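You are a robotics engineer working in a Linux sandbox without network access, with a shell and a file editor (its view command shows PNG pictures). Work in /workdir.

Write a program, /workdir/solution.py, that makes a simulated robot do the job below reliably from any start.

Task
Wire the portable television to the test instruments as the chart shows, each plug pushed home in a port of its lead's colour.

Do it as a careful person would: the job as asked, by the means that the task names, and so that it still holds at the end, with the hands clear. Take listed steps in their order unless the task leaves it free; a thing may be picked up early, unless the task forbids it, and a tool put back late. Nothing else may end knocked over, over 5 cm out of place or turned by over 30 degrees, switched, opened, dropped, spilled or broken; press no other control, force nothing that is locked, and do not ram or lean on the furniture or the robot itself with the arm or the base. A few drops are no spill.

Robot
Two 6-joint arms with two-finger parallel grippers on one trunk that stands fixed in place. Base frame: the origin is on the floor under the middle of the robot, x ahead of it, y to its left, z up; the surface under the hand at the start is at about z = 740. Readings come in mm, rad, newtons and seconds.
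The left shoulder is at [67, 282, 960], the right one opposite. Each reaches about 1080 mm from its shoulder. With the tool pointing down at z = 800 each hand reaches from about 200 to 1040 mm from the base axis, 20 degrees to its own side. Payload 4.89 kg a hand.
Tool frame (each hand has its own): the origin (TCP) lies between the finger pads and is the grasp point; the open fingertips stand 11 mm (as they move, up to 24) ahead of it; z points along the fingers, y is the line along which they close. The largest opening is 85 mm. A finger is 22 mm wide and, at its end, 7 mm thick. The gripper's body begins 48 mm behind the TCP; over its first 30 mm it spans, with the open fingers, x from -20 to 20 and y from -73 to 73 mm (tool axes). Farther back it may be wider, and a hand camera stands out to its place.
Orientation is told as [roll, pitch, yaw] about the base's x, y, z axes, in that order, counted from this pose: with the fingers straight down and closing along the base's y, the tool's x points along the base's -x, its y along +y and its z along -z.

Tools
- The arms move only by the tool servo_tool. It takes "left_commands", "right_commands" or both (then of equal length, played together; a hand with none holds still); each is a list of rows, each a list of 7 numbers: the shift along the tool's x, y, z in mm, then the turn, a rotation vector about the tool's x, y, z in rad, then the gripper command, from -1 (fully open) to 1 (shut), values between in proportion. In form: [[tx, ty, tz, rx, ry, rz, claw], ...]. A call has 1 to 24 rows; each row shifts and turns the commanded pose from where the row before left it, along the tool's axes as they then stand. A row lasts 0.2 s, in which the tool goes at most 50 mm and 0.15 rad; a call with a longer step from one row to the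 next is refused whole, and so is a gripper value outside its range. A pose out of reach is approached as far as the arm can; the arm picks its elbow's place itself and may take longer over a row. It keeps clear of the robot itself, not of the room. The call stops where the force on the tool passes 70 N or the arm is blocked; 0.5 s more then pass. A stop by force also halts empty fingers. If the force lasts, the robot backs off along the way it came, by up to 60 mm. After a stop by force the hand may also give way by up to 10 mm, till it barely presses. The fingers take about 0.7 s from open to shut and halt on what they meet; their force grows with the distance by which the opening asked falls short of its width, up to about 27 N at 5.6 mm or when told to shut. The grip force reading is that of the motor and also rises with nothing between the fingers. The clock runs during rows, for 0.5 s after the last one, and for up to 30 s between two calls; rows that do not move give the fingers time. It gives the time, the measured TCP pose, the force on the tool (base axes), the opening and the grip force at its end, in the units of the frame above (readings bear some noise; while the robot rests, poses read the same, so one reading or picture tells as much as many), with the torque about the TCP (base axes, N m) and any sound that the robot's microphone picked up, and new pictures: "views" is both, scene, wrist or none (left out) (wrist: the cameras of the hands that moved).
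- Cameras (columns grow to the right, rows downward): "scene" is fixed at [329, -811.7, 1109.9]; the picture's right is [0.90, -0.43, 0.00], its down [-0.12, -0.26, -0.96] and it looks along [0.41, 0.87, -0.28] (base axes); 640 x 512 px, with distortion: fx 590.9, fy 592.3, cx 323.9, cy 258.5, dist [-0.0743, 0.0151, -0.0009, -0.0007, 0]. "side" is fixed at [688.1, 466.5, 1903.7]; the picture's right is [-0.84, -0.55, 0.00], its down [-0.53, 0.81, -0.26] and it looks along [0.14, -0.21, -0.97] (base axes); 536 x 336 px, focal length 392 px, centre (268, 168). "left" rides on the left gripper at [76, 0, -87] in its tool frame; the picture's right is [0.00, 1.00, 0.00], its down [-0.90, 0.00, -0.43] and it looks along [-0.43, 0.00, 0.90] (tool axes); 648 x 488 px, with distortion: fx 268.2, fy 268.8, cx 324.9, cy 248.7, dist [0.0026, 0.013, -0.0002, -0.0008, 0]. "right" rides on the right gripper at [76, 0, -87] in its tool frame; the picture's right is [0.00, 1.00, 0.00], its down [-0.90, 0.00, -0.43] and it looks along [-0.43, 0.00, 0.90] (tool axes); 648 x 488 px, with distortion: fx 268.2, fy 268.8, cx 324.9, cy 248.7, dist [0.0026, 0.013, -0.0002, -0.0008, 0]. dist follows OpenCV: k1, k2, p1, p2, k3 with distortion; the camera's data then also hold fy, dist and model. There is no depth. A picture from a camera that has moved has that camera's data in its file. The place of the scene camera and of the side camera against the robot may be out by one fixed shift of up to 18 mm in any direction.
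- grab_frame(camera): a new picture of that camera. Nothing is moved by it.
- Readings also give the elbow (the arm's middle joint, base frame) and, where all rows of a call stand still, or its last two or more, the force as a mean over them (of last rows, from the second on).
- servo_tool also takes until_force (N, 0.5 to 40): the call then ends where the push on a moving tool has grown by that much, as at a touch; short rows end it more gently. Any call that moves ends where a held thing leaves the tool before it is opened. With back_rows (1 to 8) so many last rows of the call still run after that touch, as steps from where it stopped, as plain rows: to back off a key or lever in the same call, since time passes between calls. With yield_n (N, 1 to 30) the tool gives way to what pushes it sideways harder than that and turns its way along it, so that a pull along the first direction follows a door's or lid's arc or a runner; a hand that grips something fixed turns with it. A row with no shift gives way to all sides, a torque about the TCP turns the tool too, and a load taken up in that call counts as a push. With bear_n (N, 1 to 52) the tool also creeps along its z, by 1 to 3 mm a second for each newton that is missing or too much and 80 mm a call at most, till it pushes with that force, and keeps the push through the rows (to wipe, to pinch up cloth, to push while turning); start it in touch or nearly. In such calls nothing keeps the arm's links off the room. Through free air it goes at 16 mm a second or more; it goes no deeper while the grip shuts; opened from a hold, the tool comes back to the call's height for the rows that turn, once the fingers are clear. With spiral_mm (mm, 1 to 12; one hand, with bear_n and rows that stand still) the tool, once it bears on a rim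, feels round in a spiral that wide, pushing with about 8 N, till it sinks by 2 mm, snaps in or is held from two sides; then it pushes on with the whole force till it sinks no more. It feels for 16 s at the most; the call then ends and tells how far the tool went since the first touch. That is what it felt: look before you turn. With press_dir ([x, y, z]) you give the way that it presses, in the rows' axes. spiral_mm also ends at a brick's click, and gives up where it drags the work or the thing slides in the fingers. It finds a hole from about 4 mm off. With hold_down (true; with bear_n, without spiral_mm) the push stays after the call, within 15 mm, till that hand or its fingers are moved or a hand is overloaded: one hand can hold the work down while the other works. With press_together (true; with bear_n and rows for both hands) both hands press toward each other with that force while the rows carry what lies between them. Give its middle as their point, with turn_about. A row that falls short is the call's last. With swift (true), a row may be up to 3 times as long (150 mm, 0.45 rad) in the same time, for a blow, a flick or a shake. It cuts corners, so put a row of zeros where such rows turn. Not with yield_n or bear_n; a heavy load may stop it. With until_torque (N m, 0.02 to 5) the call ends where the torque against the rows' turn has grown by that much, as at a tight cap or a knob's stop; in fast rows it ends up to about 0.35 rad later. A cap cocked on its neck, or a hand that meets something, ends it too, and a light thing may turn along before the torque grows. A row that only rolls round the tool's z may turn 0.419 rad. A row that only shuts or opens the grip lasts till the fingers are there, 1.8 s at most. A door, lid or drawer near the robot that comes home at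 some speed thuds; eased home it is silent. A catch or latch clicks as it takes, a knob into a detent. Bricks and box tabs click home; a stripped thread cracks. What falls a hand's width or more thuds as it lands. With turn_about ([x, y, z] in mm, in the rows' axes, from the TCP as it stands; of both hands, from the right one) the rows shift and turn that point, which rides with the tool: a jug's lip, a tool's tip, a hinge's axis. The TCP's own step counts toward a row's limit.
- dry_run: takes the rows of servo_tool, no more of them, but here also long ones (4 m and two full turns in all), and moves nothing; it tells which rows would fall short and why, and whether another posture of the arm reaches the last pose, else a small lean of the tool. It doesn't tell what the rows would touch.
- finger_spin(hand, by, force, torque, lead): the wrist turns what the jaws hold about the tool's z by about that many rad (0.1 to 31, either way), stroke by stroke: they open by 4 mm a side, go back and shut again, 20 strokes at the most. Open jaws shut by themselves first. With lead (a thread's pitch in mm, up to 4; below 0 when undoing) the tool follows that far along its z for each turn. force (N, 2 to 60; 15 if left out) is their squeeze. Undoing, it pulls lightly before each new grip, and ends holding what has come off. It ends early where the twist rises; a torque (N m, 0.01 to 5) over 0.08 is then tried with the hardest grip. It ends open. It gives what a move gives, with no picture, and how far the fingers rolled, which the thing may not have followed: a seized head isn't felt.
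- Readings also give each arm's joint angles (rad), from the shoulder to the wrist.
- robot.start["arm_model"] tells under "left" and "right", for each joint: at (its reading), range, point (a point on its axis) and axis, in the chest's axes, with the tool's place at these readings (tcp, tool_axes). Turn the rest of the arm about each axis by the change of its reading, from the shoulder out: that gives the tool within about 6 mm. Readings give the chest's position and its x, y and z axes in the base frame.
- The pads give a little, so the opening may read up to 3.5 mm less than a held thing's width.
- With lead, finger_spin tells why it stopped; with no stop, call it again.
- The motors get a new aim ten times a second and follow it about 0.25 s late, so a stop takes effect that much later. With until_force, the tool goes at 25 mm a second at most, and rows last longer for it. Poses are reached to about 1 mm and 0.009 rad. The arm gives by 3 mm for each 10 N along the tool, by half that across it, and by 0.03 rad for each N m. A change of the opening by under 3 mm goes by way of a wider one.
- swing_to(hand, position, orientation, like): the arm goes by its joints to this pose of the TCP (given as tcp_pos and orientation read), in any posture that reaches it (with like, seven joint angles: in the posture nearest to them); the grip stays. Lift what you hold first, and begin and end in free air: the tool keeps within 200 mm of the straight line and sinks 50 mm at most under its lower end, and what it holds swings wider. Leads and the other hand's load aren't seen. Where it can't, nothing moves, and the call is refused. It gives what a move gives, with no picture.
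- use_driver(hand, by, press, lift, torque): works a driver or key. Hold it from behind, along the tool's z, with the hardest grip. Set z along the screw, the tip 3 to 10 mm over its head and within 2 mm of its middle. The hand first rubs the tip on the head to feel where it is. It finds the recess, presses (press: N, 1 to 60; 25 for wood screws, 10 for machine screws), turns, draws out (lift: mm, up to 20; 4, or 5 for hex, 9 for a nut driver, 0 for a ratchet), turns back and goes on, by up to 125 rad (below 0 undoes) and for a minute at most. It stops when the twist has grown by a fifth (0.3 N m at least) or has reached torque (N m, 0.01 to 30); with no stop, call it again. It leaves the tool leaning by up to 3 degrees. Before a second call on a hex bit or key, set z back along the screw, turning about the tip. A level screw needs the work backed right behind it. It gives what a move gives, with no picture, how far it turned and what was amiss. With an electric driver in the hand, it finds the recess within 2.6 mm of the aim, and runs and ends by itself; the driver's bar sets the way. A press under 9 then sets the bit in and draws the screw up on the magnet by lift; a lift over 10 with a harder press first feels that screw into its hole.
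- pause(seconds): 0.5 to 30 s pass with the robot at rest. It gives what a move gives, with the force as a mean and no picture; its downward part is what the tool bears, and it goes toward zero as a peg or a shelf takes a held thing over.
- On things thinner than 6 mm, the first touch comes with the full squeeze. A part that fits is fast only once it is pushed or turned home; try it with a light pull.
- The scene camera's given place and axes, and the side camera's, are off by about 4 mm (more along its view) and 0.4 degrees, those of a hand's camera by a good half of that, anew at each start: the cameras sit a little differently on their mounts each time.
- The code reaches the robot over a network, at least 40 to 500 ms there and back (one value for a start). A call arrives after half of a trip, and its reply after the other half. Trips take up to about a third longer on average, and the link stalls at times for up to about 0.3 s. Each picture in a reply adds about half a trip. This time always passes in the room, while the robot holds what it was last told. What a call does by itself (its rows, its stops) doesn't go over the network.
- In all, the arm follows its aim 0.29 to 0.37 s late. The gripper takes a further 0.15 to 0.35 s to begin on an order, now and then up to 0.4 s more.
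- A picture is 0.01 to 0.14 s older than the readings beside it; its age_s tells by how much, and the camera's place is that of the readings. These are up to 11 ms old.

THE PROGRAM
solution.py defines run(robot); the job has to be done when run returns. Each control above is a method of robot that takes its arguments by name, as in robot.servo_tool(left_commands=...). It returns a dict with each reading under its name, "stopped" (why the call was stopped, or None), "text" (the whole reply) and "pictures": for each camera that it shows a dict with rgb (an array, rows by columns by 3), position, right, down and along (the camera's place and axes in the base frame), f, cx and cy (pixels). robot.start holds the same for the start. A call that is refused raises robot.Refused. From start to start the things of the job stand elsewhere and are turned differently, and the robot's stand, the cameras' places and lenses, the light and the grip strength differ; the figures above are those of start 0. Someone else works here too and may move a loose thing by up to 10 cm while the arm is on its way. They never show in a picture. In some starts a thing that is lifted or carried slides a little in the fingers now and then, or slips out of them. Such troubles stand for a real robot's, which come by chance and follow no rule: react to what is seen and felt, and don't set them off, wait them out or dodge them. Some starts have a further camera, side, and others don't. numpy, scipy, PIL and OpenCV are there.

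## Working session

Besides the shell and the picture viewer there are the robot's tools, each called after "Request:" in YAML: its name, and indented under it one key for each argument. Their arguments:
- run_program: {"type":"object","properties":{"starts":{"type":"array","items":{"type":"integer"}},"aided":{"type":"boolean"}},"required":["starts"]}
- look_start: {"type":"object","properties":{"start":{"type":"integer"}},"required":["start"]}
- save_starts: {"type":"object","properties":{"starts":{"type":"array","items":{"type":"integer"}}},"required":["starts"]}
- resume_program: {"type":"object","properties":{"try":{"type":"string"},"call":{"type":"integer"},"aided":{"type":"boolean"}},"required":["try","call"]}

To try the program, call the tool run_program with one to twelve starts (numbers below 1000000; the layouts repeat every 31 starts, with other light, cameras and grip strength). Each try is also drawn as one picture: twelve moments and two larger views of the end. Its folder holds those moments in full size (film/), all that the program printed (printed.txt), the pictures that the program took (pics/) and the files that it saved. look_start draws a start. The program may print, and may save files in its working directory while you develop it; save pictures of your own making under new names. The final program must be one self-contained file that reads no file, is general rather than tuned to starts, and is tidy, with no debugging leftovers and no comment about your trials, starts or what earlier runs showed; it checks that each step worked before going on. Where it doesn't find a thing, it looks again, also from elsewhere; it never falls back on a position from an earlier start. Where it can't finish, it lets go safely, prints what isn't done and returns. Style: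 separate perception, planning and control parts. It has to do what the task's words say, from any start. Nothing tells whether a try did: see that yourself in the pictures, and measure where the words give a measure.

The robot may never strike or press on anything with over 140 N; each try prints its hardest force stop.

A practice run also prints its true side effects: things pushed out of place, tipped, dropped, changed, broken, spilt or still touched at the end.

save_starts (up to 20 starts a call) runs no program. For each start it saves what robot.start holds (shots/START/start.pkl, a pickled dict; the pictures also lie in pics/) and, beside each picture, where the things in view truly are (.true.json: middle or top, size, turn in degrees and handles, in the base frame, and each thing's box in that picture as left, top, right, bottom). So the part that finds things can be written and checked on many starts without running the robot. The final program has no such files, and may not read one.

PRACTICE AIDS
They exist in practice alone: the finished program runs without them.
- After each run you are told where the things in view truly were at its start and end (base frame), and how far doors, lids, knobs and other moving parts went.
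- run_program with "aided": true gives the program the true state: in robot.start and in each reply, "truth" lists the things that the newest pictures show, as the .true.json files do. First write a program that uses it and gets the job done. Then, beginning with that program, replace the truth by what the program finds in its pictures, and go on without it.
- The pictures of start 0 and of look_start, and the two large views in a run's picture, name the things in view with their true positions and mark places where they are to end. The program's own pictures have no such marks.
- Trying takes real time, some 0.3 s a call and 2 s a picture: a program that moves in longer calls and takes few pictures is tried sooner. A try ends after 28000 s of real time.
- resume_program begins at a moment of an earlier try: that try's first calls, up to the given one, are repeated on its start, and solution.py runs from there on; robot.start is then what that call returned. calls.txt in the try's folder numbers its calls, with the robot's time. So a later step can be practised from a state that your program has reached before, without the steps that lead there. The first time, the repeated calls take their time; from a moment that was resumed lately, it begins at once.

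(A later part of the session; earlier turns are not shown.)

```bash
cd /workdir && ls && cat src/a_head.py src/b_geom.py src/c_ports.py
```

```text
base.py
base2.py
build.py
d6.pkl
dev.py
geo.py
lib.py
montage.py
pics
pics.py
runs
shots
show.sh
solution.py
src
start0
summ.py
t1.py
t10.py
t11.py
t12.py
t13.py
t2.py
t3.py
t4.py
t5.py
t6.py
t7.py
t8.py
t9.py
v
"""Wire the television to the test instruments: each lead joins the two ports of its colour.

Lengths are in mm and angles in rad, in the robot's base frame, unless a name says otherwise.
The parts: geometry, perception, planning, control, and the job that joins them.
"""
from collections import Counter
from dataclasses import dataclass
from itertools import combinations, permutations, product

import cv2
import numpy as np
from scipy import ndimage, optimize
from scipy.sparse.csgraph import dijkstra, minimum_spanning_tree
from scipy.spatial import cKDTree
from scipy.spatial.transform import Rotation

# ----------------------------------------------------------------------------------------------
# What is known of the robot and of the things
# ----------------------------------------------------------------------------------------------
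BENCH_Z = 740.0
PORT_HEIGHT = 36.0
PORT_RADIUS = 11.3
COLOURS = ("black", "white", "yellow", "red", "green", "blue", "orange")
HANDS = ("left", "right")
UP = np.array([0.0, 0.0, 1.0])
TOOL_DOWN = np.diag([-1.0, 1.0, -1.0])
FINGER_REACH = 23.5
FINGER_WIDTH = 22.0
FINGER_THICKNESS = 7.0
CAMERA_PLACE = np.array([76.0, 0.0, -87.0])
CAMERA_SIGHT = np.array([-0.43, 0.0, 0.903])
WRIST_PLACE = np.array([0.0, 0.0, -142.0])
# Corners of the fingers, the gripper's body, the camera and the wrist, in the tool frame.
GRIPPER_CORNERS = np.array([(x, side * y, z) for side in (-1, 1) for x, y, z in (
    (-11, 21, 23), (11, 21, 23), (-14, 45, -30), (14, 45, -30), (-20, 62, -60), (20, 62, -60),
    (-40, 25, -90), (0, 48, -90), (-50, 30, -170), (0, 58, -170), (100, 25, -85), (110, 25, -130))])
HUES_DEG = {"red": 0.0, "orange": 24.0, "yellow": 49.0, "green": 130.0, "blue": 220.0}
EDGE_SATURATION = {"red": 0.45, "orange": 0.5, "yellow": 0.5, "green": 0.3, "blue": 0.38}
PIN_LENGTH = dict.fromkeys(COLOURS, 13.0) | {"black": 8.0, "white": 9.0}
PLUG_RADIUS = 6.5
PLUG_LENGTH = 42.0
CABLE_LENGTH = 335.0
# The plug's outline: distance behind the front of its body, and radius. The last bit is cable.
PLUG_OUTLINE = np.array([[0, 6.5], [26, 6.5], [30, 4.4], [30.01, 4.1], [42, 2.8], [42.01, 2], [47, 2]])


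# ----------------------------------------------------------------------------------------------
# Geometry
# ----------------------------------------------------------------------------------------------
def heading(yaw):
    """The level unit vector that points this way."""
    return np.array([np.cos(yaw), np.sin(yaw), 0.0])


def beside(yaw):
    """The level unit vector to the left of this heading."""
    return np.array([-np.sin(yaw), np.cos(yaw), 0.0])


def wrap(angle):
    return (angle + np.pi) % (2 * np.pi) - np.pi


def turn(vector):
    return Rotation.from_rotvec(vector).as_matrix()


def tool_axes(lean, yaw=0.0, roll=0.0):
    """The tool's axes with the fingers leaning forward from straight down, facing this way."""
    return turn(yaw * UP) @ turn([roll, 0, 0]) @ turn([0, -lean, 0]) @ TOOL_DOWN


@dataclass
class Pose:
    """A place and three axes, as columns."""
    place: np.ndarray
    axes: np.ndarray

    def shifted(self, shift):
        return Pose(self.place + shift, self.axes)

    def to_base(self, points):
        return self.place + np.asarray(points, float) @ self.axes.T

    def to_tool(self, points):
        return (np.asarray(points, float) - self.place) @ self.axes


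class Camera:
    """One picture and the camera that took it. mount corrects how the camera sits on the hand."""

    def __init__(self, picture, hand=None, mount=None):
        self.rgb = picture["rgb"]
        self.hand = hand
        self.told_place = np.array(picture["position"], float)
        self.told_axes = np.array([picture["right"], picture["down"], picture["along"]], float)
        self.focal = np.array([picture["f"], picture.get("fy", picture["f"])], float)
        self.centre = np.array([picture["cx"], picture["cy"]], float)
        self.dist = np.array(picture.get("dist", np.zeros(5)), float)
        self.clear_rows = int(self.centre[1] + 0.05 * self.focal[1])
        self.set_mount(np.zeros(6) if mount is None else mount)

    def set_mount(self, mount):
        self.place = self.told_place + mount[:3] @ self.told_axes
        self.axes = turn(mount[3:]) @ self.told_axes

    def project(self, points):
        """Pixels of these points; those behind the camera land far outside the picture."""
        q = (np.asarray(points, float) - self.place) @ self.axes.T
        depth = np.maximum(q[..., 2], 1e-3)
        x, y = np.clip(q[..., 0] / depth, -3, 3), np.clip(q[..., 1] / depth, -3, 3)
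        k1, k2, p1, p2, k3 = self.dist
        r2 = x * x + y * y
        gain = 1 + r2 * (k1 + r2 * (k2 + r2 * k3))
        u = x * gain + 2 * p1 * x * y + p2 * (r2 + 2 * x * x)
        v = y * gain + 2 * p2 * x * y + p1 * (r2 + 2 * y * y)
        return np.stack([u, v], -1) * self.focal + self.centre

    def rays(self, pixels):
        """Unit directions through these pixels."""
        pixels = np.asarray(pixels, float)
        matrix = np.array([[self.focal[0], 0, self.centre[0]],
                           [0, self.focal[1], self.centre[1]], [0, 0, 1]])
        flat = cv2.undistortPoints(pixels.reshape(-1, 1, 2), matrix, self.dist).reshape(-1, 2)
        rays = np.c_[flat, np.ones(len(flat))] @ self.axes
        rays /= np.linalg.norm(rays, axis=1, keepdims=True)
        return rays.reshape(pixels.shape[:-1] + (3,))

    def sample(self, points, image=None):
        """The picture's values at a grid of points (rows by columns by 3)."""
        pixels = self.project(points).astype(np.float32)
        image = self.rgb.astype(np.float32) if image is None else image
        return cv2.remap(image, pixels[..., 0], pixels[..., 1], cv2.INTER_LINEAR)

    def clear(self, pixels):
        """Which pixels the shut gripper leaves free."""
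        across, down = np.moveaxis((pixels - self.centre) / self.focal, -1, 0)
        return (down < 0.08) | ((down < 0.26) & (np.abs(across) > 0.09))

    def shows(self, points, margin=4):
        """Which points lie in the picture and clear of the gripper."""
        pixels = self.project(points)
        height, width = self.rgb.shape[:2]
        u, v = pixels[..., 0], pixels[..., 1]
        inside = (u > margin) & (u < width - margin) & (v > margin) & (v < height - margin)
        return inside & self.clear(pixels)


def grid(origin, across, down, columns, rows):
    """Points of a plane: origin + column * across + row * down."""
    return (np.asarray(origin, float) + np.asarray(columns, float)[None, :, None] * across
            + np.asarray(rows, float)[:, None, None] * down)


# ----------------------------------------------------------------------------------------------
# Perception: the ports
# ----------------------------------------------------------------------------------------------
def ramp(value, low, high):
    return np.clip((value - low) / (high - low), 0, 1)


def saturation_and_hue(ratio):
    hsv = cv2.cvtColor(np.ascontiguousarray(ratio, np.float32).reshape(-1, 1, 3), cv2.COLOR_RGB2HSV)
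    hsv = hsv.reshape(ratio.shape)
    return hsv[..., 1], hsv[..., 0]


def nearest_hue(hue):
    """Index into HUES_DEG of the nearest hue."""
    known = np.array(list(HUES_DEG.values()), np.float32)
    return np.abs((hue[..., None] - known + 180) % 360 - 180).argmin(-1)


@dataclass(eq=False)
class Port:
    centre: np.ndarray
    yaw: float = 0.0
    colour: str = None


def ring_score(image, radius):
    """For each pixel, how fully edges run along a circle of this radius about it (0 to 1)."""
    image = cv2.GaussianBlur(np.sqrt(np.maximum(image, 0) + 8), (0, 0), 0.6)
    gx = cv2.Sobel(image, cv2.CV_32F, 1, 0) / 8
    gy = cv2.Sobel(image, cv2.CV_32F, 0, 1) / 8
    xx, yy, xy = [cv2.GaussianBlur(p.sum(2), (0, 0), 0.8) for p in (gx * gx, gy * gy, gx * gy)]
    power = xx + yy + 0.012
    reach = int(radius + 3)
    y, x = np.mgrid[-reach:reach + 1, -reach:reach + 1]
    ring = np.exp(-0.5 * ((np.hypot(x, y) - radius) / 0.8) ** 2)
    ring /= ring.sum()
    twice = 2 * np.arctan2(y, x)
    return (cv2.filter2D((xx - yy) / power, -1, ring * np.cos(twice))
            + cv2.filter2D(2 * xy / power, -1, ring * np.sin(twice)))


def spot_ports(cameras):
    """Rough places of the round ports on the upright panels that face the robot."""
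    xs, ys = np.arange(720.0, 1060.0, 2.0), np.arange(-650.0, 650.0)
    heights = np.arange(15.0, -16.0, -1.0)
    total, count = np.zeros((2, len(xs), len(ys)))
    for camera in cameras:
        image = camera.rgb.astype(np.float32)
        for row, x in enumerate(xs):
            points = grid([x, 0, BENCH_Z + PORT_HEIGHT], beside(0), UP, ys, heights)
            sight = points[15] - camera.place
            seen = camera.shows(points[3]) & camera.shows(points[-4])
            seen &= np.abs(sight[:, 1]) < 0.8 * sight[:, 0]
            if seen.any():
                first, last = np.flatnonzero(seen)[[0, -1]] + [-15, 16]
                span = slice(max(first, 0), last)
                score = ring_score(camera.sample(points[:, span], image), PORT_RADIUS)
                score = ndimage.maximum_filter1d(score[13:18].max(0), 5)
                total[row, span] += score * seen[span]
                count[row] += seen
    score = ndimage.gaussian_filter(total / np.maximum(count, 1), 1.0)
    peaks = (score == ndimage.maximum_filter(score, (25, 41))) & (score > 0.55)
    return [Port(np.array([xs[i], ys[j], BENCH_Z + PORT_HEIGHT])) for i, j in zip(*np.nonzero(peaks))]


@dataclass
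class Sighting:
    """A port in one picture: its centre, and the ends of two half axes of its disc, in pixels."""
    camera: Camera
    pixel: np.ndarray
    outline: np.ndarray
    inside: np.ndarray
    brightness: float


def sight_port(camera, port, search=6.0):
    """Finds the port near where it is expected and fits its outline. None if it doesn't show."""
    side = beside(port.yaw)
    sight = port.centre - camera.place
    distance = np.linalg.norm(sight)
    rim = port.centre + 13 * np.array([side, -side, UP, -UP])
    if sight @ heading(port.yaw) < 0.5 * distance or distance > 380 or not camera.shows(rim).all():
        return None
    image = camera.rgb.astype(np.float32)
    steps = np.arange(-np.ceil(search) - 15, np.ceil(search) + 16)
    score = ring_score(camera.sample(grid(port.centre, side, UP, steps, steps), image), PORT_RADIUS)
    score[np.hypot(steps[:, None], steps[None]) > search] = 0
    row, column = np.unravel_index(score.argmax(), score.shape)
    if score[row, column] < 0.3:
        return None

    angles = np.linspace(0, 2 * np.pi, 72, endpoint=False)
    radii = np.arange(8.0, 13.01, 0.25)
    circle = np.stack([np.cos(angles), np.sin(angles)], 1)
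    terms = np.c_[circle, np.cos(2 * angles), np.sin(2 * angles)]
    fit = np.array([steps[column], steps[row], 0.0, 0.0])
    image = np.sqrt(image + 8)

    def disc(radii):
        stretch = np.eye(2) + np.array([[fit[2], fit[3]], [fit[3], -fit[2]]]) / PORT_RADIUS
        flat = fit[:2] + radii[None, :, None] * (circle @ stretch)[:, None, :]
        return port.centre + flat[..., :1] * side + flat[..., 1:] * UP

    for _ in range(8):
        polar = camera.sample(disc(radii), image)
        profile = np.median(polar, axis=0)
        slope = np.gradient(profile, radii, axis=0)
        slope -= slope.mean(0)
        error = polar - profile
        error -= error.mean(1, keepdims=True)
        shift = -(error * slope).sum((1, 2)) / max((slope ** 2).sum(), 1e-9)
        weight = np.ones(len(angles))
        for _ in range(4):
            step = np.linalg.lstsq(terms * weight[:, None], shift * weight, rcond=None)[0]
            weight = 1 / np.sqrt(1 + ((shift - terms @ step) / 0.15) ** 2)
        fit += np.clip(step, -0.8, 0.8)
    polar = polar - polar.mean(1, keepdims=True)
    profile = polar.mean(0)
    likeness = (polar * profile).sum((1, 2)) / np.sqrt(
        (polar ** 2).sum((1, 2)) * (profile ** 2).sum() + 1e-9)
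    roundness = float(np.mean(likeness > 0.7))
    if roundness < 0.7 or np.abs(fit[2:]).max() > 2.5:
        return None
    centre = port.centre + fit[0] * side + fit[1] * UP
    outline = camera.project(disc(np.array([PORT_RADIUS]))[::6, 0])
    inside = np.median(camera.sample(disc(np.array([7.0, 8.0, 9.0]))).reshape(-1, 3), axis=0)
    brightness = inside.mean() / np.percentile(camera.rgb[:camera.clear_rows:4, ::4], 60)
    return Sighting(camera, camera.project(centre), outline, inside, brightness)


def adjust(ports, sightings, mounts=None):
    """Moves the ports, and the cameras' mounts if given, to agree with the sightings.

    sightings holds one list for each port. Returns the misfit in pixels.
    """
    hands = list(mounts or ())
    cameras = {s.camera for seen in sightings for s in seen}
    start = np.concatenate([p.centre for p in ports] + [mounts[h] for h in hands])
    looseness = np.array([3.0, 3.0, 3.0, 0.005, 0.005, 0.005])

    def unpack(values):
        for k, hand in enumerate(hands):
            mounts[hand] = values[3 * len(ports) + 6 * k:][:6].copy()
        for camera in cameras:
            if camera.hand in hands:
                camera.set_mount(mounts[camera.hand])
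        for k, port in enumerate(ports):
            port.centre = values[3 * k:3 * k + 3].copy()

    def misfit(values):
        unpack(values)
        parts = [s.camera.project(p.centre) - s.pixel for p, seen in zip(ports, sightings) for s in seen]
        parts.append(0.02 * (values - start)[:3 * len(ports)])
        parts.append([0.7 * (p.centre[2] - BENCH_Z - PORT_HEIGHT) for p in ports])
        return np.concatenate(parts + [0.3 * mounts[h] / looseness for h in hands])

    scale = np.concatenate([np.ones(3 * len(ports))] + [looseness / 3 for _ in hands])
    result = optimize.least_squares(misfit, start, loss="soft_l1", f_scale=0.5, x_scale=scale)
    errors = misfit(result.x)[:2 * sum(map(len, sightings))]
    return float(np.sqrt(np.mean(errors ** 2)))


def facing_of(port, sightings):
    """The heading into the panel for which the port's outline is roundest in all sightings."""
    yaws = np.radians(np.arange(-30, 30.1, 0.25))
    normals = np.stack([heading(y) for y in yaws])
    cost = np.zeros(len(yaws))
    for s in sightings:
        centre_ray, rays = s.camera.rays(s.pixel), s.camera.rays(s.outline)
        centre = centre_ray * np.linalg.norm(port.centre - s.camera.place)
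        points = rays[None] * ((normals @ centre)[:, None] / (normals @ rays.T))[..., None]
        radii = np.linalg.norm(points - centre, axis=2)
        cost += np.log(1 + (radii.std(1) / radii.mean(1) / 0.015) ** 2)
    return float(yaws[cost.argmin()])


def disc_colour(sightings):
    saturation, hue = saturation_and_hue(np.median([s.inside for s in sightings], axis=0)[None])
    if saturation[0] > 0.42:
        return list(HUES_DEG)[nearest_hue(hue)[0]]
    return "white" if np.median([s.brightness for s in sightings]) > 0.6 else "black"


def find_ports(scans, cameras, mounts=None):
    """The ports that show in these pictures, from right to left. Corrects mounts if given."""
    ports = sorted(spot_ports(scans), key=lambda p: p.centre[1])
    for search in (8, 3):
        sightings = [[s for s in (sight_port(c, p, search) for c in cameras) if s] for p in ports]
        ports = [p for p, seen in zip(ports, sightings) if len(seen) > 1]
        sightings = [seen for seen in sightings if len(seen) > 1]
        if not ports:
            return []
        adjust(ports, sightings, mounts)
        for port, seen in zip(ports, sightings):
            port.yaw, port.colour = facing_of(port, seen), disc_colour(seen)
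    return ports


def port_shift(camera, port):
    """How far the port has moved, by one picture. None if it doesn't show near its place."""
    seen = sight_port(camera, port)
    if seen is None or disc_colour([seen]) != port.colour:
        return None
    ray = camera.rays(seen.pixel)
    return camera.place + ray * (port.centre[2] - camera.place[2]) / ray[2] - port.centre
```

```bash
cd /workdir && cat src/d_leads.py
```

```text
# ----------------------------------------------------------------------------------------------
# Perception: the leads
# ----------------------------------------------------------------------------------------------
BARE, UNSEEN = -1, -2


def panel_line(ports, y):
    """How far ahead the instruments' panels stand at this y."""
    places = np.array(sorted((p.centre[1], p.centre[0]) for p in ports))
    return np.interp(y, places[:, 0], places[:, 1])


class BenchView:
    """A picture of the bench, split into one map for each lead's colour (0 to 1)."""

    def __init__(self, camera, ports):
        self.camera = camera
        image = camera.rgb.astype(np.float32) + 8
        height, width = image.shape[:2]
        pixels = grid([0, 0], np.array([1, 0]), np.array([0, 1]),
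                      np.arange(1.5, width, 4), np.arange(1.5, height, 4))
        rays = camera.rays(pixels)
        reach = (camera.place[2] - BENCH_Z) / np.maximum(-rays[..., 2], 0.05)
        spots = camera.place + rays * reach[..., None]
        room = cv2.resize((panel_line(ports, spots[..., 1]) - spots[..., 0]).astype(np.float32),
                          (width, height))
        self.on_bench = (room > 5) & camera.clear(np.dstack(np.mgrid[:height, :width][::-1]))
        scale = camera.focal[0] / np.median(reach[:camera.clear_rows // 4])
        self.bench = self._bench_colour(image, self.on_bench, scale)
        ratio = image / self.bench
        saturation, hue = saturation_and_hue(cv2.GaussianBlur(ratio, (0, 0), 0.5))
        light = np.log(ratio.mean(2))
        kind = nearest_hue(hue)
        self.maps = {name: ramp(saturation - EDGE_SATURATION[name], -0.2, 0.2) * (kind == k)
                     for k, name in enumerate(HUES_DEG)}
        grey = 1 - ramp(saturation, 0.2, 0.35)
        self.maps["white"] = grey * ramp(light, 0.04, 0.28)
        self.maps["black"] = grey * ramp(-light, 0.35, 0.85)
        self.maps = np.stack([self.maps[colour] for colour in COLOURS]).astype(np.float32)
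        self.labels = self._labels()

    def _labels(self):
        """For each pixel the index of a lead's colour, BARE or UNSEEN."""
        strength = cv2.GaussianBlur(self.maps.max(0), (0, 0), 1.0)
        core = strength > 0.55 * np.maximum(ndimage.maximum_filter(strength, 5), 0.5)
        kind = ndimage.uniform_filter(self.maps, (1, 3, 3)).argmax(0)
        return np.where(self.on_bench, np.where(core, kind, BARE), UNSEEN)

    def pixel_index(self, points):
        """Where the points fall in the flattened picture; those outside fall on its last pixel."""
        u, v = np.round(self.camera.project(points)).astype(int).T
        height, width = self.labels.shape
        inside = (u >= 0) & (u < width) & (v >= 0) & (v < height)
        return np.where(inside, v * width + u, height * width - 1)

    def label(self, points):
        return self.labels.ravel()[self.pixel_index(points)]

    def heights(self, points, known):
        """How high the known points stand that lie in the same line of sight as each point."""
        index, size = self.pixel_index(known), self.labels.size
        total, count = [cv2.blur(np.bincount(index, w, size).reshape(self.labels.shape), (5, 5))
                        for w in (known[:, 2] - BENCH_Z, np.ones(len(known)))]
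        return BENCH_Z + (total / (count + 1e-3)).ravel()[self.pixel_index(points)]

    def highest(self, points, values):
        """For each point, the highest of the values of the points in its line of sight."""
        index, top = self.pixel_index(points), np.zeros(self.labels.size, np.uint8)
        np.maximum.at(top, index, values.astype(np.uint8))
        return cv2.dilate(top.reshape(self.labels.shape), np.ones((3, 3))).ravel()[index]

    @staticmethod
    def _bench_colour(image, on_bench, scale):
        """The colour that the bare bench has at each pixel, shadows included."""
        size = (image.shape[1] // 4, image.shape[0] // 4)
        small = cv2.resize(image, size, interpolation=cv2.INTER_AREA)
        usable = cv2.resize(on_bench.astype(np.float32), size, interpolation=cv2.INTER_AREA) > 0.99
        bench = np.median(small[usable] if usable.any() else small.reshape(-1, 3), axis=0)
        plain = usable * (1 - ramp(saturation_and_hue(small / bench)[0], 0.15, 0.3))
        plain = np.maximum(plain, 1e-4).astype(np.float32)
        weight = plain
        for blur, tolerance in ((30, 0.4), (16, 0.2), (11, 0.12), (8, 0.08), (7, 0.08)):
            sigma = max(blur * scale / 4, 1.0)
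            bench = (cv2.GaussianBlur(small * weight[..., None], (0, 0), sigma)
                     / cv2.GaussianBlur(weight, (0, 0), sigma)[..., None])
            off = np.abs(np.log(small / bench)).max(2)
            weight = plain / (1 + (off / tolerance) ** 4)
        return cv2.resize(bench, image.shape[1::-1])

    def lookup(self, points):
        """The colours' maps at a grid of points, and which of the points show."""
        pixels = self.camera.project(points).astype(np.float32)
        u, v = pixels[..., 0], pixels[..., 1]
        seen = cv2.remap(self.on_bench.astype(np.uint8), u, v, cv2.INTER_NEAREST) > 0
        return np.stack([cv2.remap(m, u, v, cv2.INTER_LINEAR) for m in self.maps]), seen


def crossings(views):
    """Where leads cross on the bench: a list of the upper colour, the lower one and the place.

    Where the lines of two leads run through one pixel, that pixel has the upper one's colour.
    """
    angles, reach = np.radians(np.arange(0, 360, 7.5)), np.arange(8, 21, 3)
    du, dv = [np.round(np.outer(f(angles), reach)).astype(int) for f in (np.cos, np.sin)]
    votes, places = [], []
    for view in views:
        near = ndimage.maximum_filter(view.maps, (1, 19, 19)) > 0.8
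        v, u = np.nonzero((near.sum(0) > 1) & (view.labels >= 0))
        maps = np.pad(view.maps * view.on_bench, ((0, 0), (20, 20), (20, 20)))
        arms = maps[:, 20 + v[:, None, None] + dv, 20 + u[:, None, None] + du].mean(-1)
        lines = ramp(np.minimum(*np.split(arms, 2, -1)).max(-1), 0.55, 0.85)
        for k in np.flatnonzero((lines > 0).sum(0) > 1):
            ray = view.camera.rays([u[k], v[k]])
            places.append(view.camera.place + ray * (BENCH_Z + 5 - view.camera.place[2]) / ray[2])
            votes.append(np.outer(lines[:, k] * view.maps[:, v[k], u[k]], lines[:, k]))
    found, votes, places = [], np.array(votes), np.array(places)
    while len(places):
        near = np.linalg.norm(places - places[0], axis=1) < 25
        total = votes[near].sum(0)
        found += [(COLOURS[upper], COLOURS[lower], places[near].mean(0))
                  for upper, lower in np.argwhere(total > 1.5 * total.T + 10)]
        votes, places = votes[~near], places[~near]
    return found


@dataclass(eq=False)
class Plug:
    """A plug: the middle of its body's front, where the pin starts, and the way the pin points."""
    colour: str
    front: np.ndarray
    yaw: float
    pitch: float = 0.0
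    score: float = 0.0

    @property
    def axis(self):
        return np.cos(self.pitch) * heading(self.yaw) + np.sin(self.pitch) * UP

    def at(self, behind):
        """The points on the axis that lie so far behind the front."""
        return self.front - np.asarray(behind, float)[..., None] * self.axis


def bench_span(views):
    """The corners of the part of the bench that these views take in."""
    places = np.array([view.camera.place[:2] for view in views])
    return places.min(0) - [60, 150], places.max(0) + [200, 150]


def carve(views):
    """Points in space at which the views agree on a lead, and the index of each one's colour.

    A view may show another lead there, if that one lies high enough to hide the point. A point is
    left out if, in every view, its line of sight holds one that more views agree on.
    """
    low, high = bench_span(views)
    points = np.mgrid[low[0]:high[0]:2, low[1]:high[1]:2, BENCH_Z + 2:BENCH_Z + 90:2].reshape(3, -1).T
    for view in views:
        points = points[view.label(points) != BARE]
    labels = np.array([view.label(points) for view in views])
    votes = np.array([(labels == k).sum(0) for k in range(len(COLOURS))])
    agreed = votes.max(0) >= 2
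    points, labels, kinds = points[agreed], labels[:, agreed], votes.argmax(0)[agreed]
    differs = (labels != kinds) & (labels != UNSEEN)
    sure = points[~differs.any(0)]
    hidden = np.array([points[:, 2] < view.heights(points, sure) + 2 for view in views])
    possible = (hidden | ~differs).all(0)
    points, kinds, agrees = points[possible], kinds[possible], (labels == kinds)[:, possible]
    support = agrees.sum(0)
    real = np.any([own & (support >= view.highest(points, support * own))
                   for view, own in zip(views, agrees)], axis=0)
    points, kinds = points[real], kinds[real]
    dense = cKDTree(points).query_ball_point(points, 6.0, return_length=True) >= 7
    return points[dense], kinds[dense]


def plug_template(along, across):
    """Weights that sum to 1 over a plug and to -1 over the band round it. along counts backward."""
    radius = np.interp(along, *PLUG_OUTLINE.T)
    outside = np.maximum(np.abs(across) - radius, -along)
    in_reach = along < PLUG_OUTLINE[-1, 0]
    inner = ramp(-outside, -0.5, 1.0) * in_reach
    band = ramp(outside, 0.5, 2.0) * ramp(-outside, -6.0, -4.5) * in_reach
    return inner / inner.sum() - band / band.sum()


def top_view(views, xs, ys, z):
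    """The colours' maps on a level grid (rows by x), where at least two views agree."""
    points = grid([0, 0, z], beside(0), heading(0), ys, xs)
    total = np.zeros((len(COLOURS), len(xs), len(ys)), np.float32)
    weights, count = np.zeros((2, len(xs), len(ys)), np.float32)
    filled = np.ones_like(count)
    for view in views:
        maps, seen = view.lookup(points)
        sight = view.camera.place - points
        weight = seen * (sight[..., 2] / np.linalg.norm(sight, axis=2)) ** 4
        seen &= weight > 0.08
        total += maps * weight * seen
        weights += weight * seen
        count += seen
        filled = np.where(seen, np.minimum(filled, 0.4 + maps.sum(0)), filled)
    return total / np.maximum(weights, 1e-6) * filled * (count >= 2)


def spot_plugs(views):
    """What looks like a plug on the bench in these views, best first."""
    low, high = bench_span(views)
    xs, ys = np.arange(low[0], high[0], 1.5), np.arange(low[1], high[1], 1.5)
    z = BENCH_Z + PLUG_RADIUS
    maps = top_view(views, xs, ys, z)
    yaws = np.radians(np.arange(-180, 180, 7.5))
    middle, half = 14.0, 25
    dx, dy = 1.5 * np.mgrid[-half:half + 1, -half:half + 1]
    templates = np.stack([plug_template(middle - dx * np.cos(a) - dy * np.sin(a),
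                                        dy * np.cos(a) - dx * np.sin(a)) for a in yaws])
    templates = templates.reshape(len(yaws), -1).astype(np.float32)
    plugs = []
    for colour, own in zip(COLOURS, maps):
        thick = ndimage.gaussian_filter(own, 2.5)
        rows, columns = np.nonzero((thick > 0.42) & (thick > 0.85 * ndimage.maximum_filter(thick, 7)))
        if len(rows) == 0:
            continue
        windows = np.lib.stride_tricks.sliding_window_view(np.pad(own, half), dx.shape)
        scores = np.concatenate([windows[rows[k:k + 2000], columns[k:k + 2000]].reshape(-1, dx.size)
                                 @ templates.T for k in range(0, len(rows), 2000)])
        best = scores.max(1)
        for _ in range(5):
            k = best.argmax()
            if best[k] < 0.4:
                break
            yaw = yaws[scores[k].argmax()]
            front = np.array([xs[rows[k]], ys[columns[k]], z]) + middle * heading(yaw)
            plugs.append(Plug(colour, front, yaw, score=float(best[k])))
            offsets = 1.5 * np.c_[rows - rows[k], columns - columns[k]]
            best[(np.abs(offsets @ heading(yaw)[:2] + 4) < 28) & (np.abs(offsets @ beside(yaw)[:2]) < 11)] = 0
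    return sorted(plugs, key=lambda p: -p.score)


class Silhouette:
    """Scores poses of a plug by the evidence that its silhouette covers in one picture."""
    ZOOM = 3

    def __init__(self, camera, evidence, near):
        self.camera = camera
        reach = 50 * camera.focal[0] / max((near - camera.place) @ camera.axes[2], 60.0)
        size = int(2 * reach * self.ZOOM)
        self.corner = camera.project(near) - reach
        shift = np.float32([[1 / self.ZOOM, 0, self.corner[0]], [0, 1 / self.ZOOM, self.corner[1]]])
        self.evidence = cv2.warpAffine(evidence, shift, (size, size),
                                       flags=cv2.INTER_LINEAR | cv2.WARP_INVERSE_MAP)
        self.mask = np.zeros((size, size), np.uint8)
        self.pixel_area = (100 / size) ** 2
        angles = np.linspace(0, 2 * np.pi, 20, endpoint=False)
        self.circle = np.stack([np.cos(angles), np.sin(angles)], 1)

    def draw(self, front, axis):
        side = np.cross(UP, axis)
        side /= np.linalg.norm(side)
        ring = self.circle @ np.array([side, np.cross(axis, side)])
        rings = front - PLUG_OUTLINE[:, :1, None] * axis + PLUG_OUTLINE[:, 1:, None] * ring
        pixels = np.clip((self.camera.project(rings) - self.corner) * self.ZOOM, -2e4, 2e4)
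        pixels = np.round(pixels * 16).astype(np.int32)
        self.mask[:] = 0
        for part in (pixels[:3], pixels[3:5], pixels[5:]):
            cv2.fillConvexPoly(self.mask, cv2.convexHull(part.reshape(-1, 2)), 1, shift=4)
        return self.mask

    def score(self, front, axis):
        """Evidence times area, in square mm."""
        mask = self.draw(front, axis)
        return cv2.mean(self.evidence, mask)[0] * cv2.countNonZero(mask) * self.pixel_area


def climb(score, steps, rounds=4):
    """Pattern search from zero, along the given steps and their halves."""
    steps = np.asarray(steps, float)
    best = np.zeros(steps.shape[1])
    top = score(best)
    for _ in range(rounds):
        for _ in range(8):
            before = top
            for step in np.r_[steps, -steps]:
                value = score(best + step)
                if value > top:
                    best, top = best + step, value
            if top == before:
                break
        steps = steps / 2
    return best, top


def silhouettes(views, plug, start=0):
    """A scorer for each view that shows this plug, from so far behind its front on."""
    shapes = []
    for view in views:
        if view.camera.shows(plug.at([start, 30])).all():
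            own = view.maps[COLOURS.index(plug.colour)]
            others = view.maps[1:].sum(0) - own * (plug.colour != "black")
            evidence = (2 * own - 1) * (1 - 0.8 * np.minimum(others, 1)) * view.on_bench
            shapes.append(Silhouette(view.camera, evidence.astype(np.float32), plug.at(20)))
    return shapes


def fit_plug(views, plug):
    """The plug's pose, refined in these views. It lies flat unless it clearly doesn't."""
    shapes = silhouettes(views, plug)

    def changed(change):
        forward, aside, yaw, rise, pitch = np.pad(change, (0, 5 - len(change)))
        moved = Plug(plug.colour, plug.front, wrap(plug.yaw + yaw), pitch, plug.score)
        moved.front = (plug.at(18) + forward * heading(plug.yaw) + aside * beside(plug.yaw)
                       + rise * UP + 18 * moved.axis)
        return moved

    def score(change):
        moved = changed(change)
        return sum(shape.score(moved.front, moved.axis) for shape in shapes) / max(len(shapes), 1)

    flat, flat_score = climb(score, np.diag([2.0, 1.6, 0.08]))
    flat = np.r_[flat, 0, 0]
    steps = np.r_[np.diag([1.0, 0.8, 0.04, 2.0, 0.1]), [[-np.cos(plug.yaw), np.sin(plug.yaw), 0, 2.0, 0]]]
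    free, free_score = climb(lambda change: score(flat + change), steps, rounds=3)
    trace("fit", changed(flat), f"{flat_score:.0f} free {free_score:.0f} rise {free[3]:.1f} pitch {np.degrees(free[4]):.0f}")  # dev
    propped = (free[3] > 1.5 or abs(free[4]) > 0.1) and free_score > flat_score + 14
    return changed(flat + free if propped else flat)


def plug_gap(views, port):
    """How far the plug in this port stands out from home. None if no plug shows there."""
    shapes = silhouettes(views, Plug(port.colour, port.centre, port.yaw), 20)
    way, side = heading(port.yaw), beside(port.yaw)

    def score(gap, aside):
        return sum(shape.score(port.centre - gap * way + aside * side, way) for shape in shapes)

    gap, aside = max(product(np.arange(-8, 15, 0.5), np.arange(-4, 4.1, 1.0)), key=lambda at: score(*at))
    trace("gap", port.colour, gap, aside, round(score(gap, aside) / max(len(shapes), 1)), len(shapes))  # dev
    return gap if score(gap, aside) > 40 * len(shapes) else None


class Scene:
    """What some pictures show on the bench: the loose plugs, and all leads as points in space."""

    def __init__(self, cameras, ports):
        self.views = [BenchView(camera, ports) for camera in cameras]
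        self.plugs = spot_plugs(self.views)
        self.points, self.kinds = carve(self.views)

    def shows(self, plug):
        low, high = bench_span(self.views)
        ends = plug.at([0, 40])
        within = np.all((ends[:, :2] > low + 15) & (ends[:, :2] < high - 15))
        return within and sum((view.label(ends) != UNSEEN).all() for view in self.views) >= 2

    def rules_out(self, plug):
        """Whether some view shows bare bench where this plug was thought to lie."""
        body = plug.at(np.arange(4.0, 28.0, 2.0))
        return any(np.mean(view.label(body) == BARE) > 0.7 for view in self.views)

    def lead(self, colour):
        return self.points[self.kinds == COLOURS.index(colour)]

    def around(self, plug):
        """The points that are not this plug, its shadow, or its cable just behind it."""
        behind = np.arange(-PIN_LENGTH[plug.colour], 46.0, 3.0)
        balls = plug.at(behind)
        radii = np.where(behind < -2, 4.0, np.interp(behind, *PLUG_OUTLINE.T)) + 1.8
        clear = np.zeros(len(self.points), int)
        for view in self.views:
            rays = self.points - view.camera.place
            rays /= np.linalg.norm(rays, axis=1, keepdims=True)
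            sights = balls - view.camera.place
            clear += ((sights ** 2).sum(1) - (rays @ sights.T) ** 2 > radii ** 2).all(1)
        own = self.kinds == COLOURS.index(plug.colour)
        low = self.points[:, 2] < plug.at([0, 40])[:, 2].max() + 5
        grey = self.kinds <= COLOURS.index("white")
        at_pin = np.linalg.norm(self.points - plug.at(-6), axis=1) < 11
        trailing = own & low & (np.linalg.norm(self.points - plug.at(50), axis=1) < 18)
        return self.points[~(((own | grey & at_pin) & (clear < 2)) | trailing)]


def held_colour(camera, plug):
    """The colour that the picture shows where this plug's body should be."""
    spots = plug.at(np.arange(12.0, 34.0, 2.0))[:, None] + np.outer([-1.5, 0, 1.5], beside(plug.yaw))
    bench = np.median(camera.rgb[:camera.clear_rows].reshape(-1, 3), axis=0)
    ratio = (np.median(camera.sample(spots).reshape(-1, 3), axis=0) + 4) / (bench + 4)
    saturation, hue = saturation_and_hue(ratio[None])
    trace("held", ratio * 100, saturation * 100, hue)  # dev
    if saturation[0] > 0.35:
        return list(HUES_DEG)[nearest_hue(hue)[0]]
    return "white" if ratio.mean() > 0.45 else "black"
```

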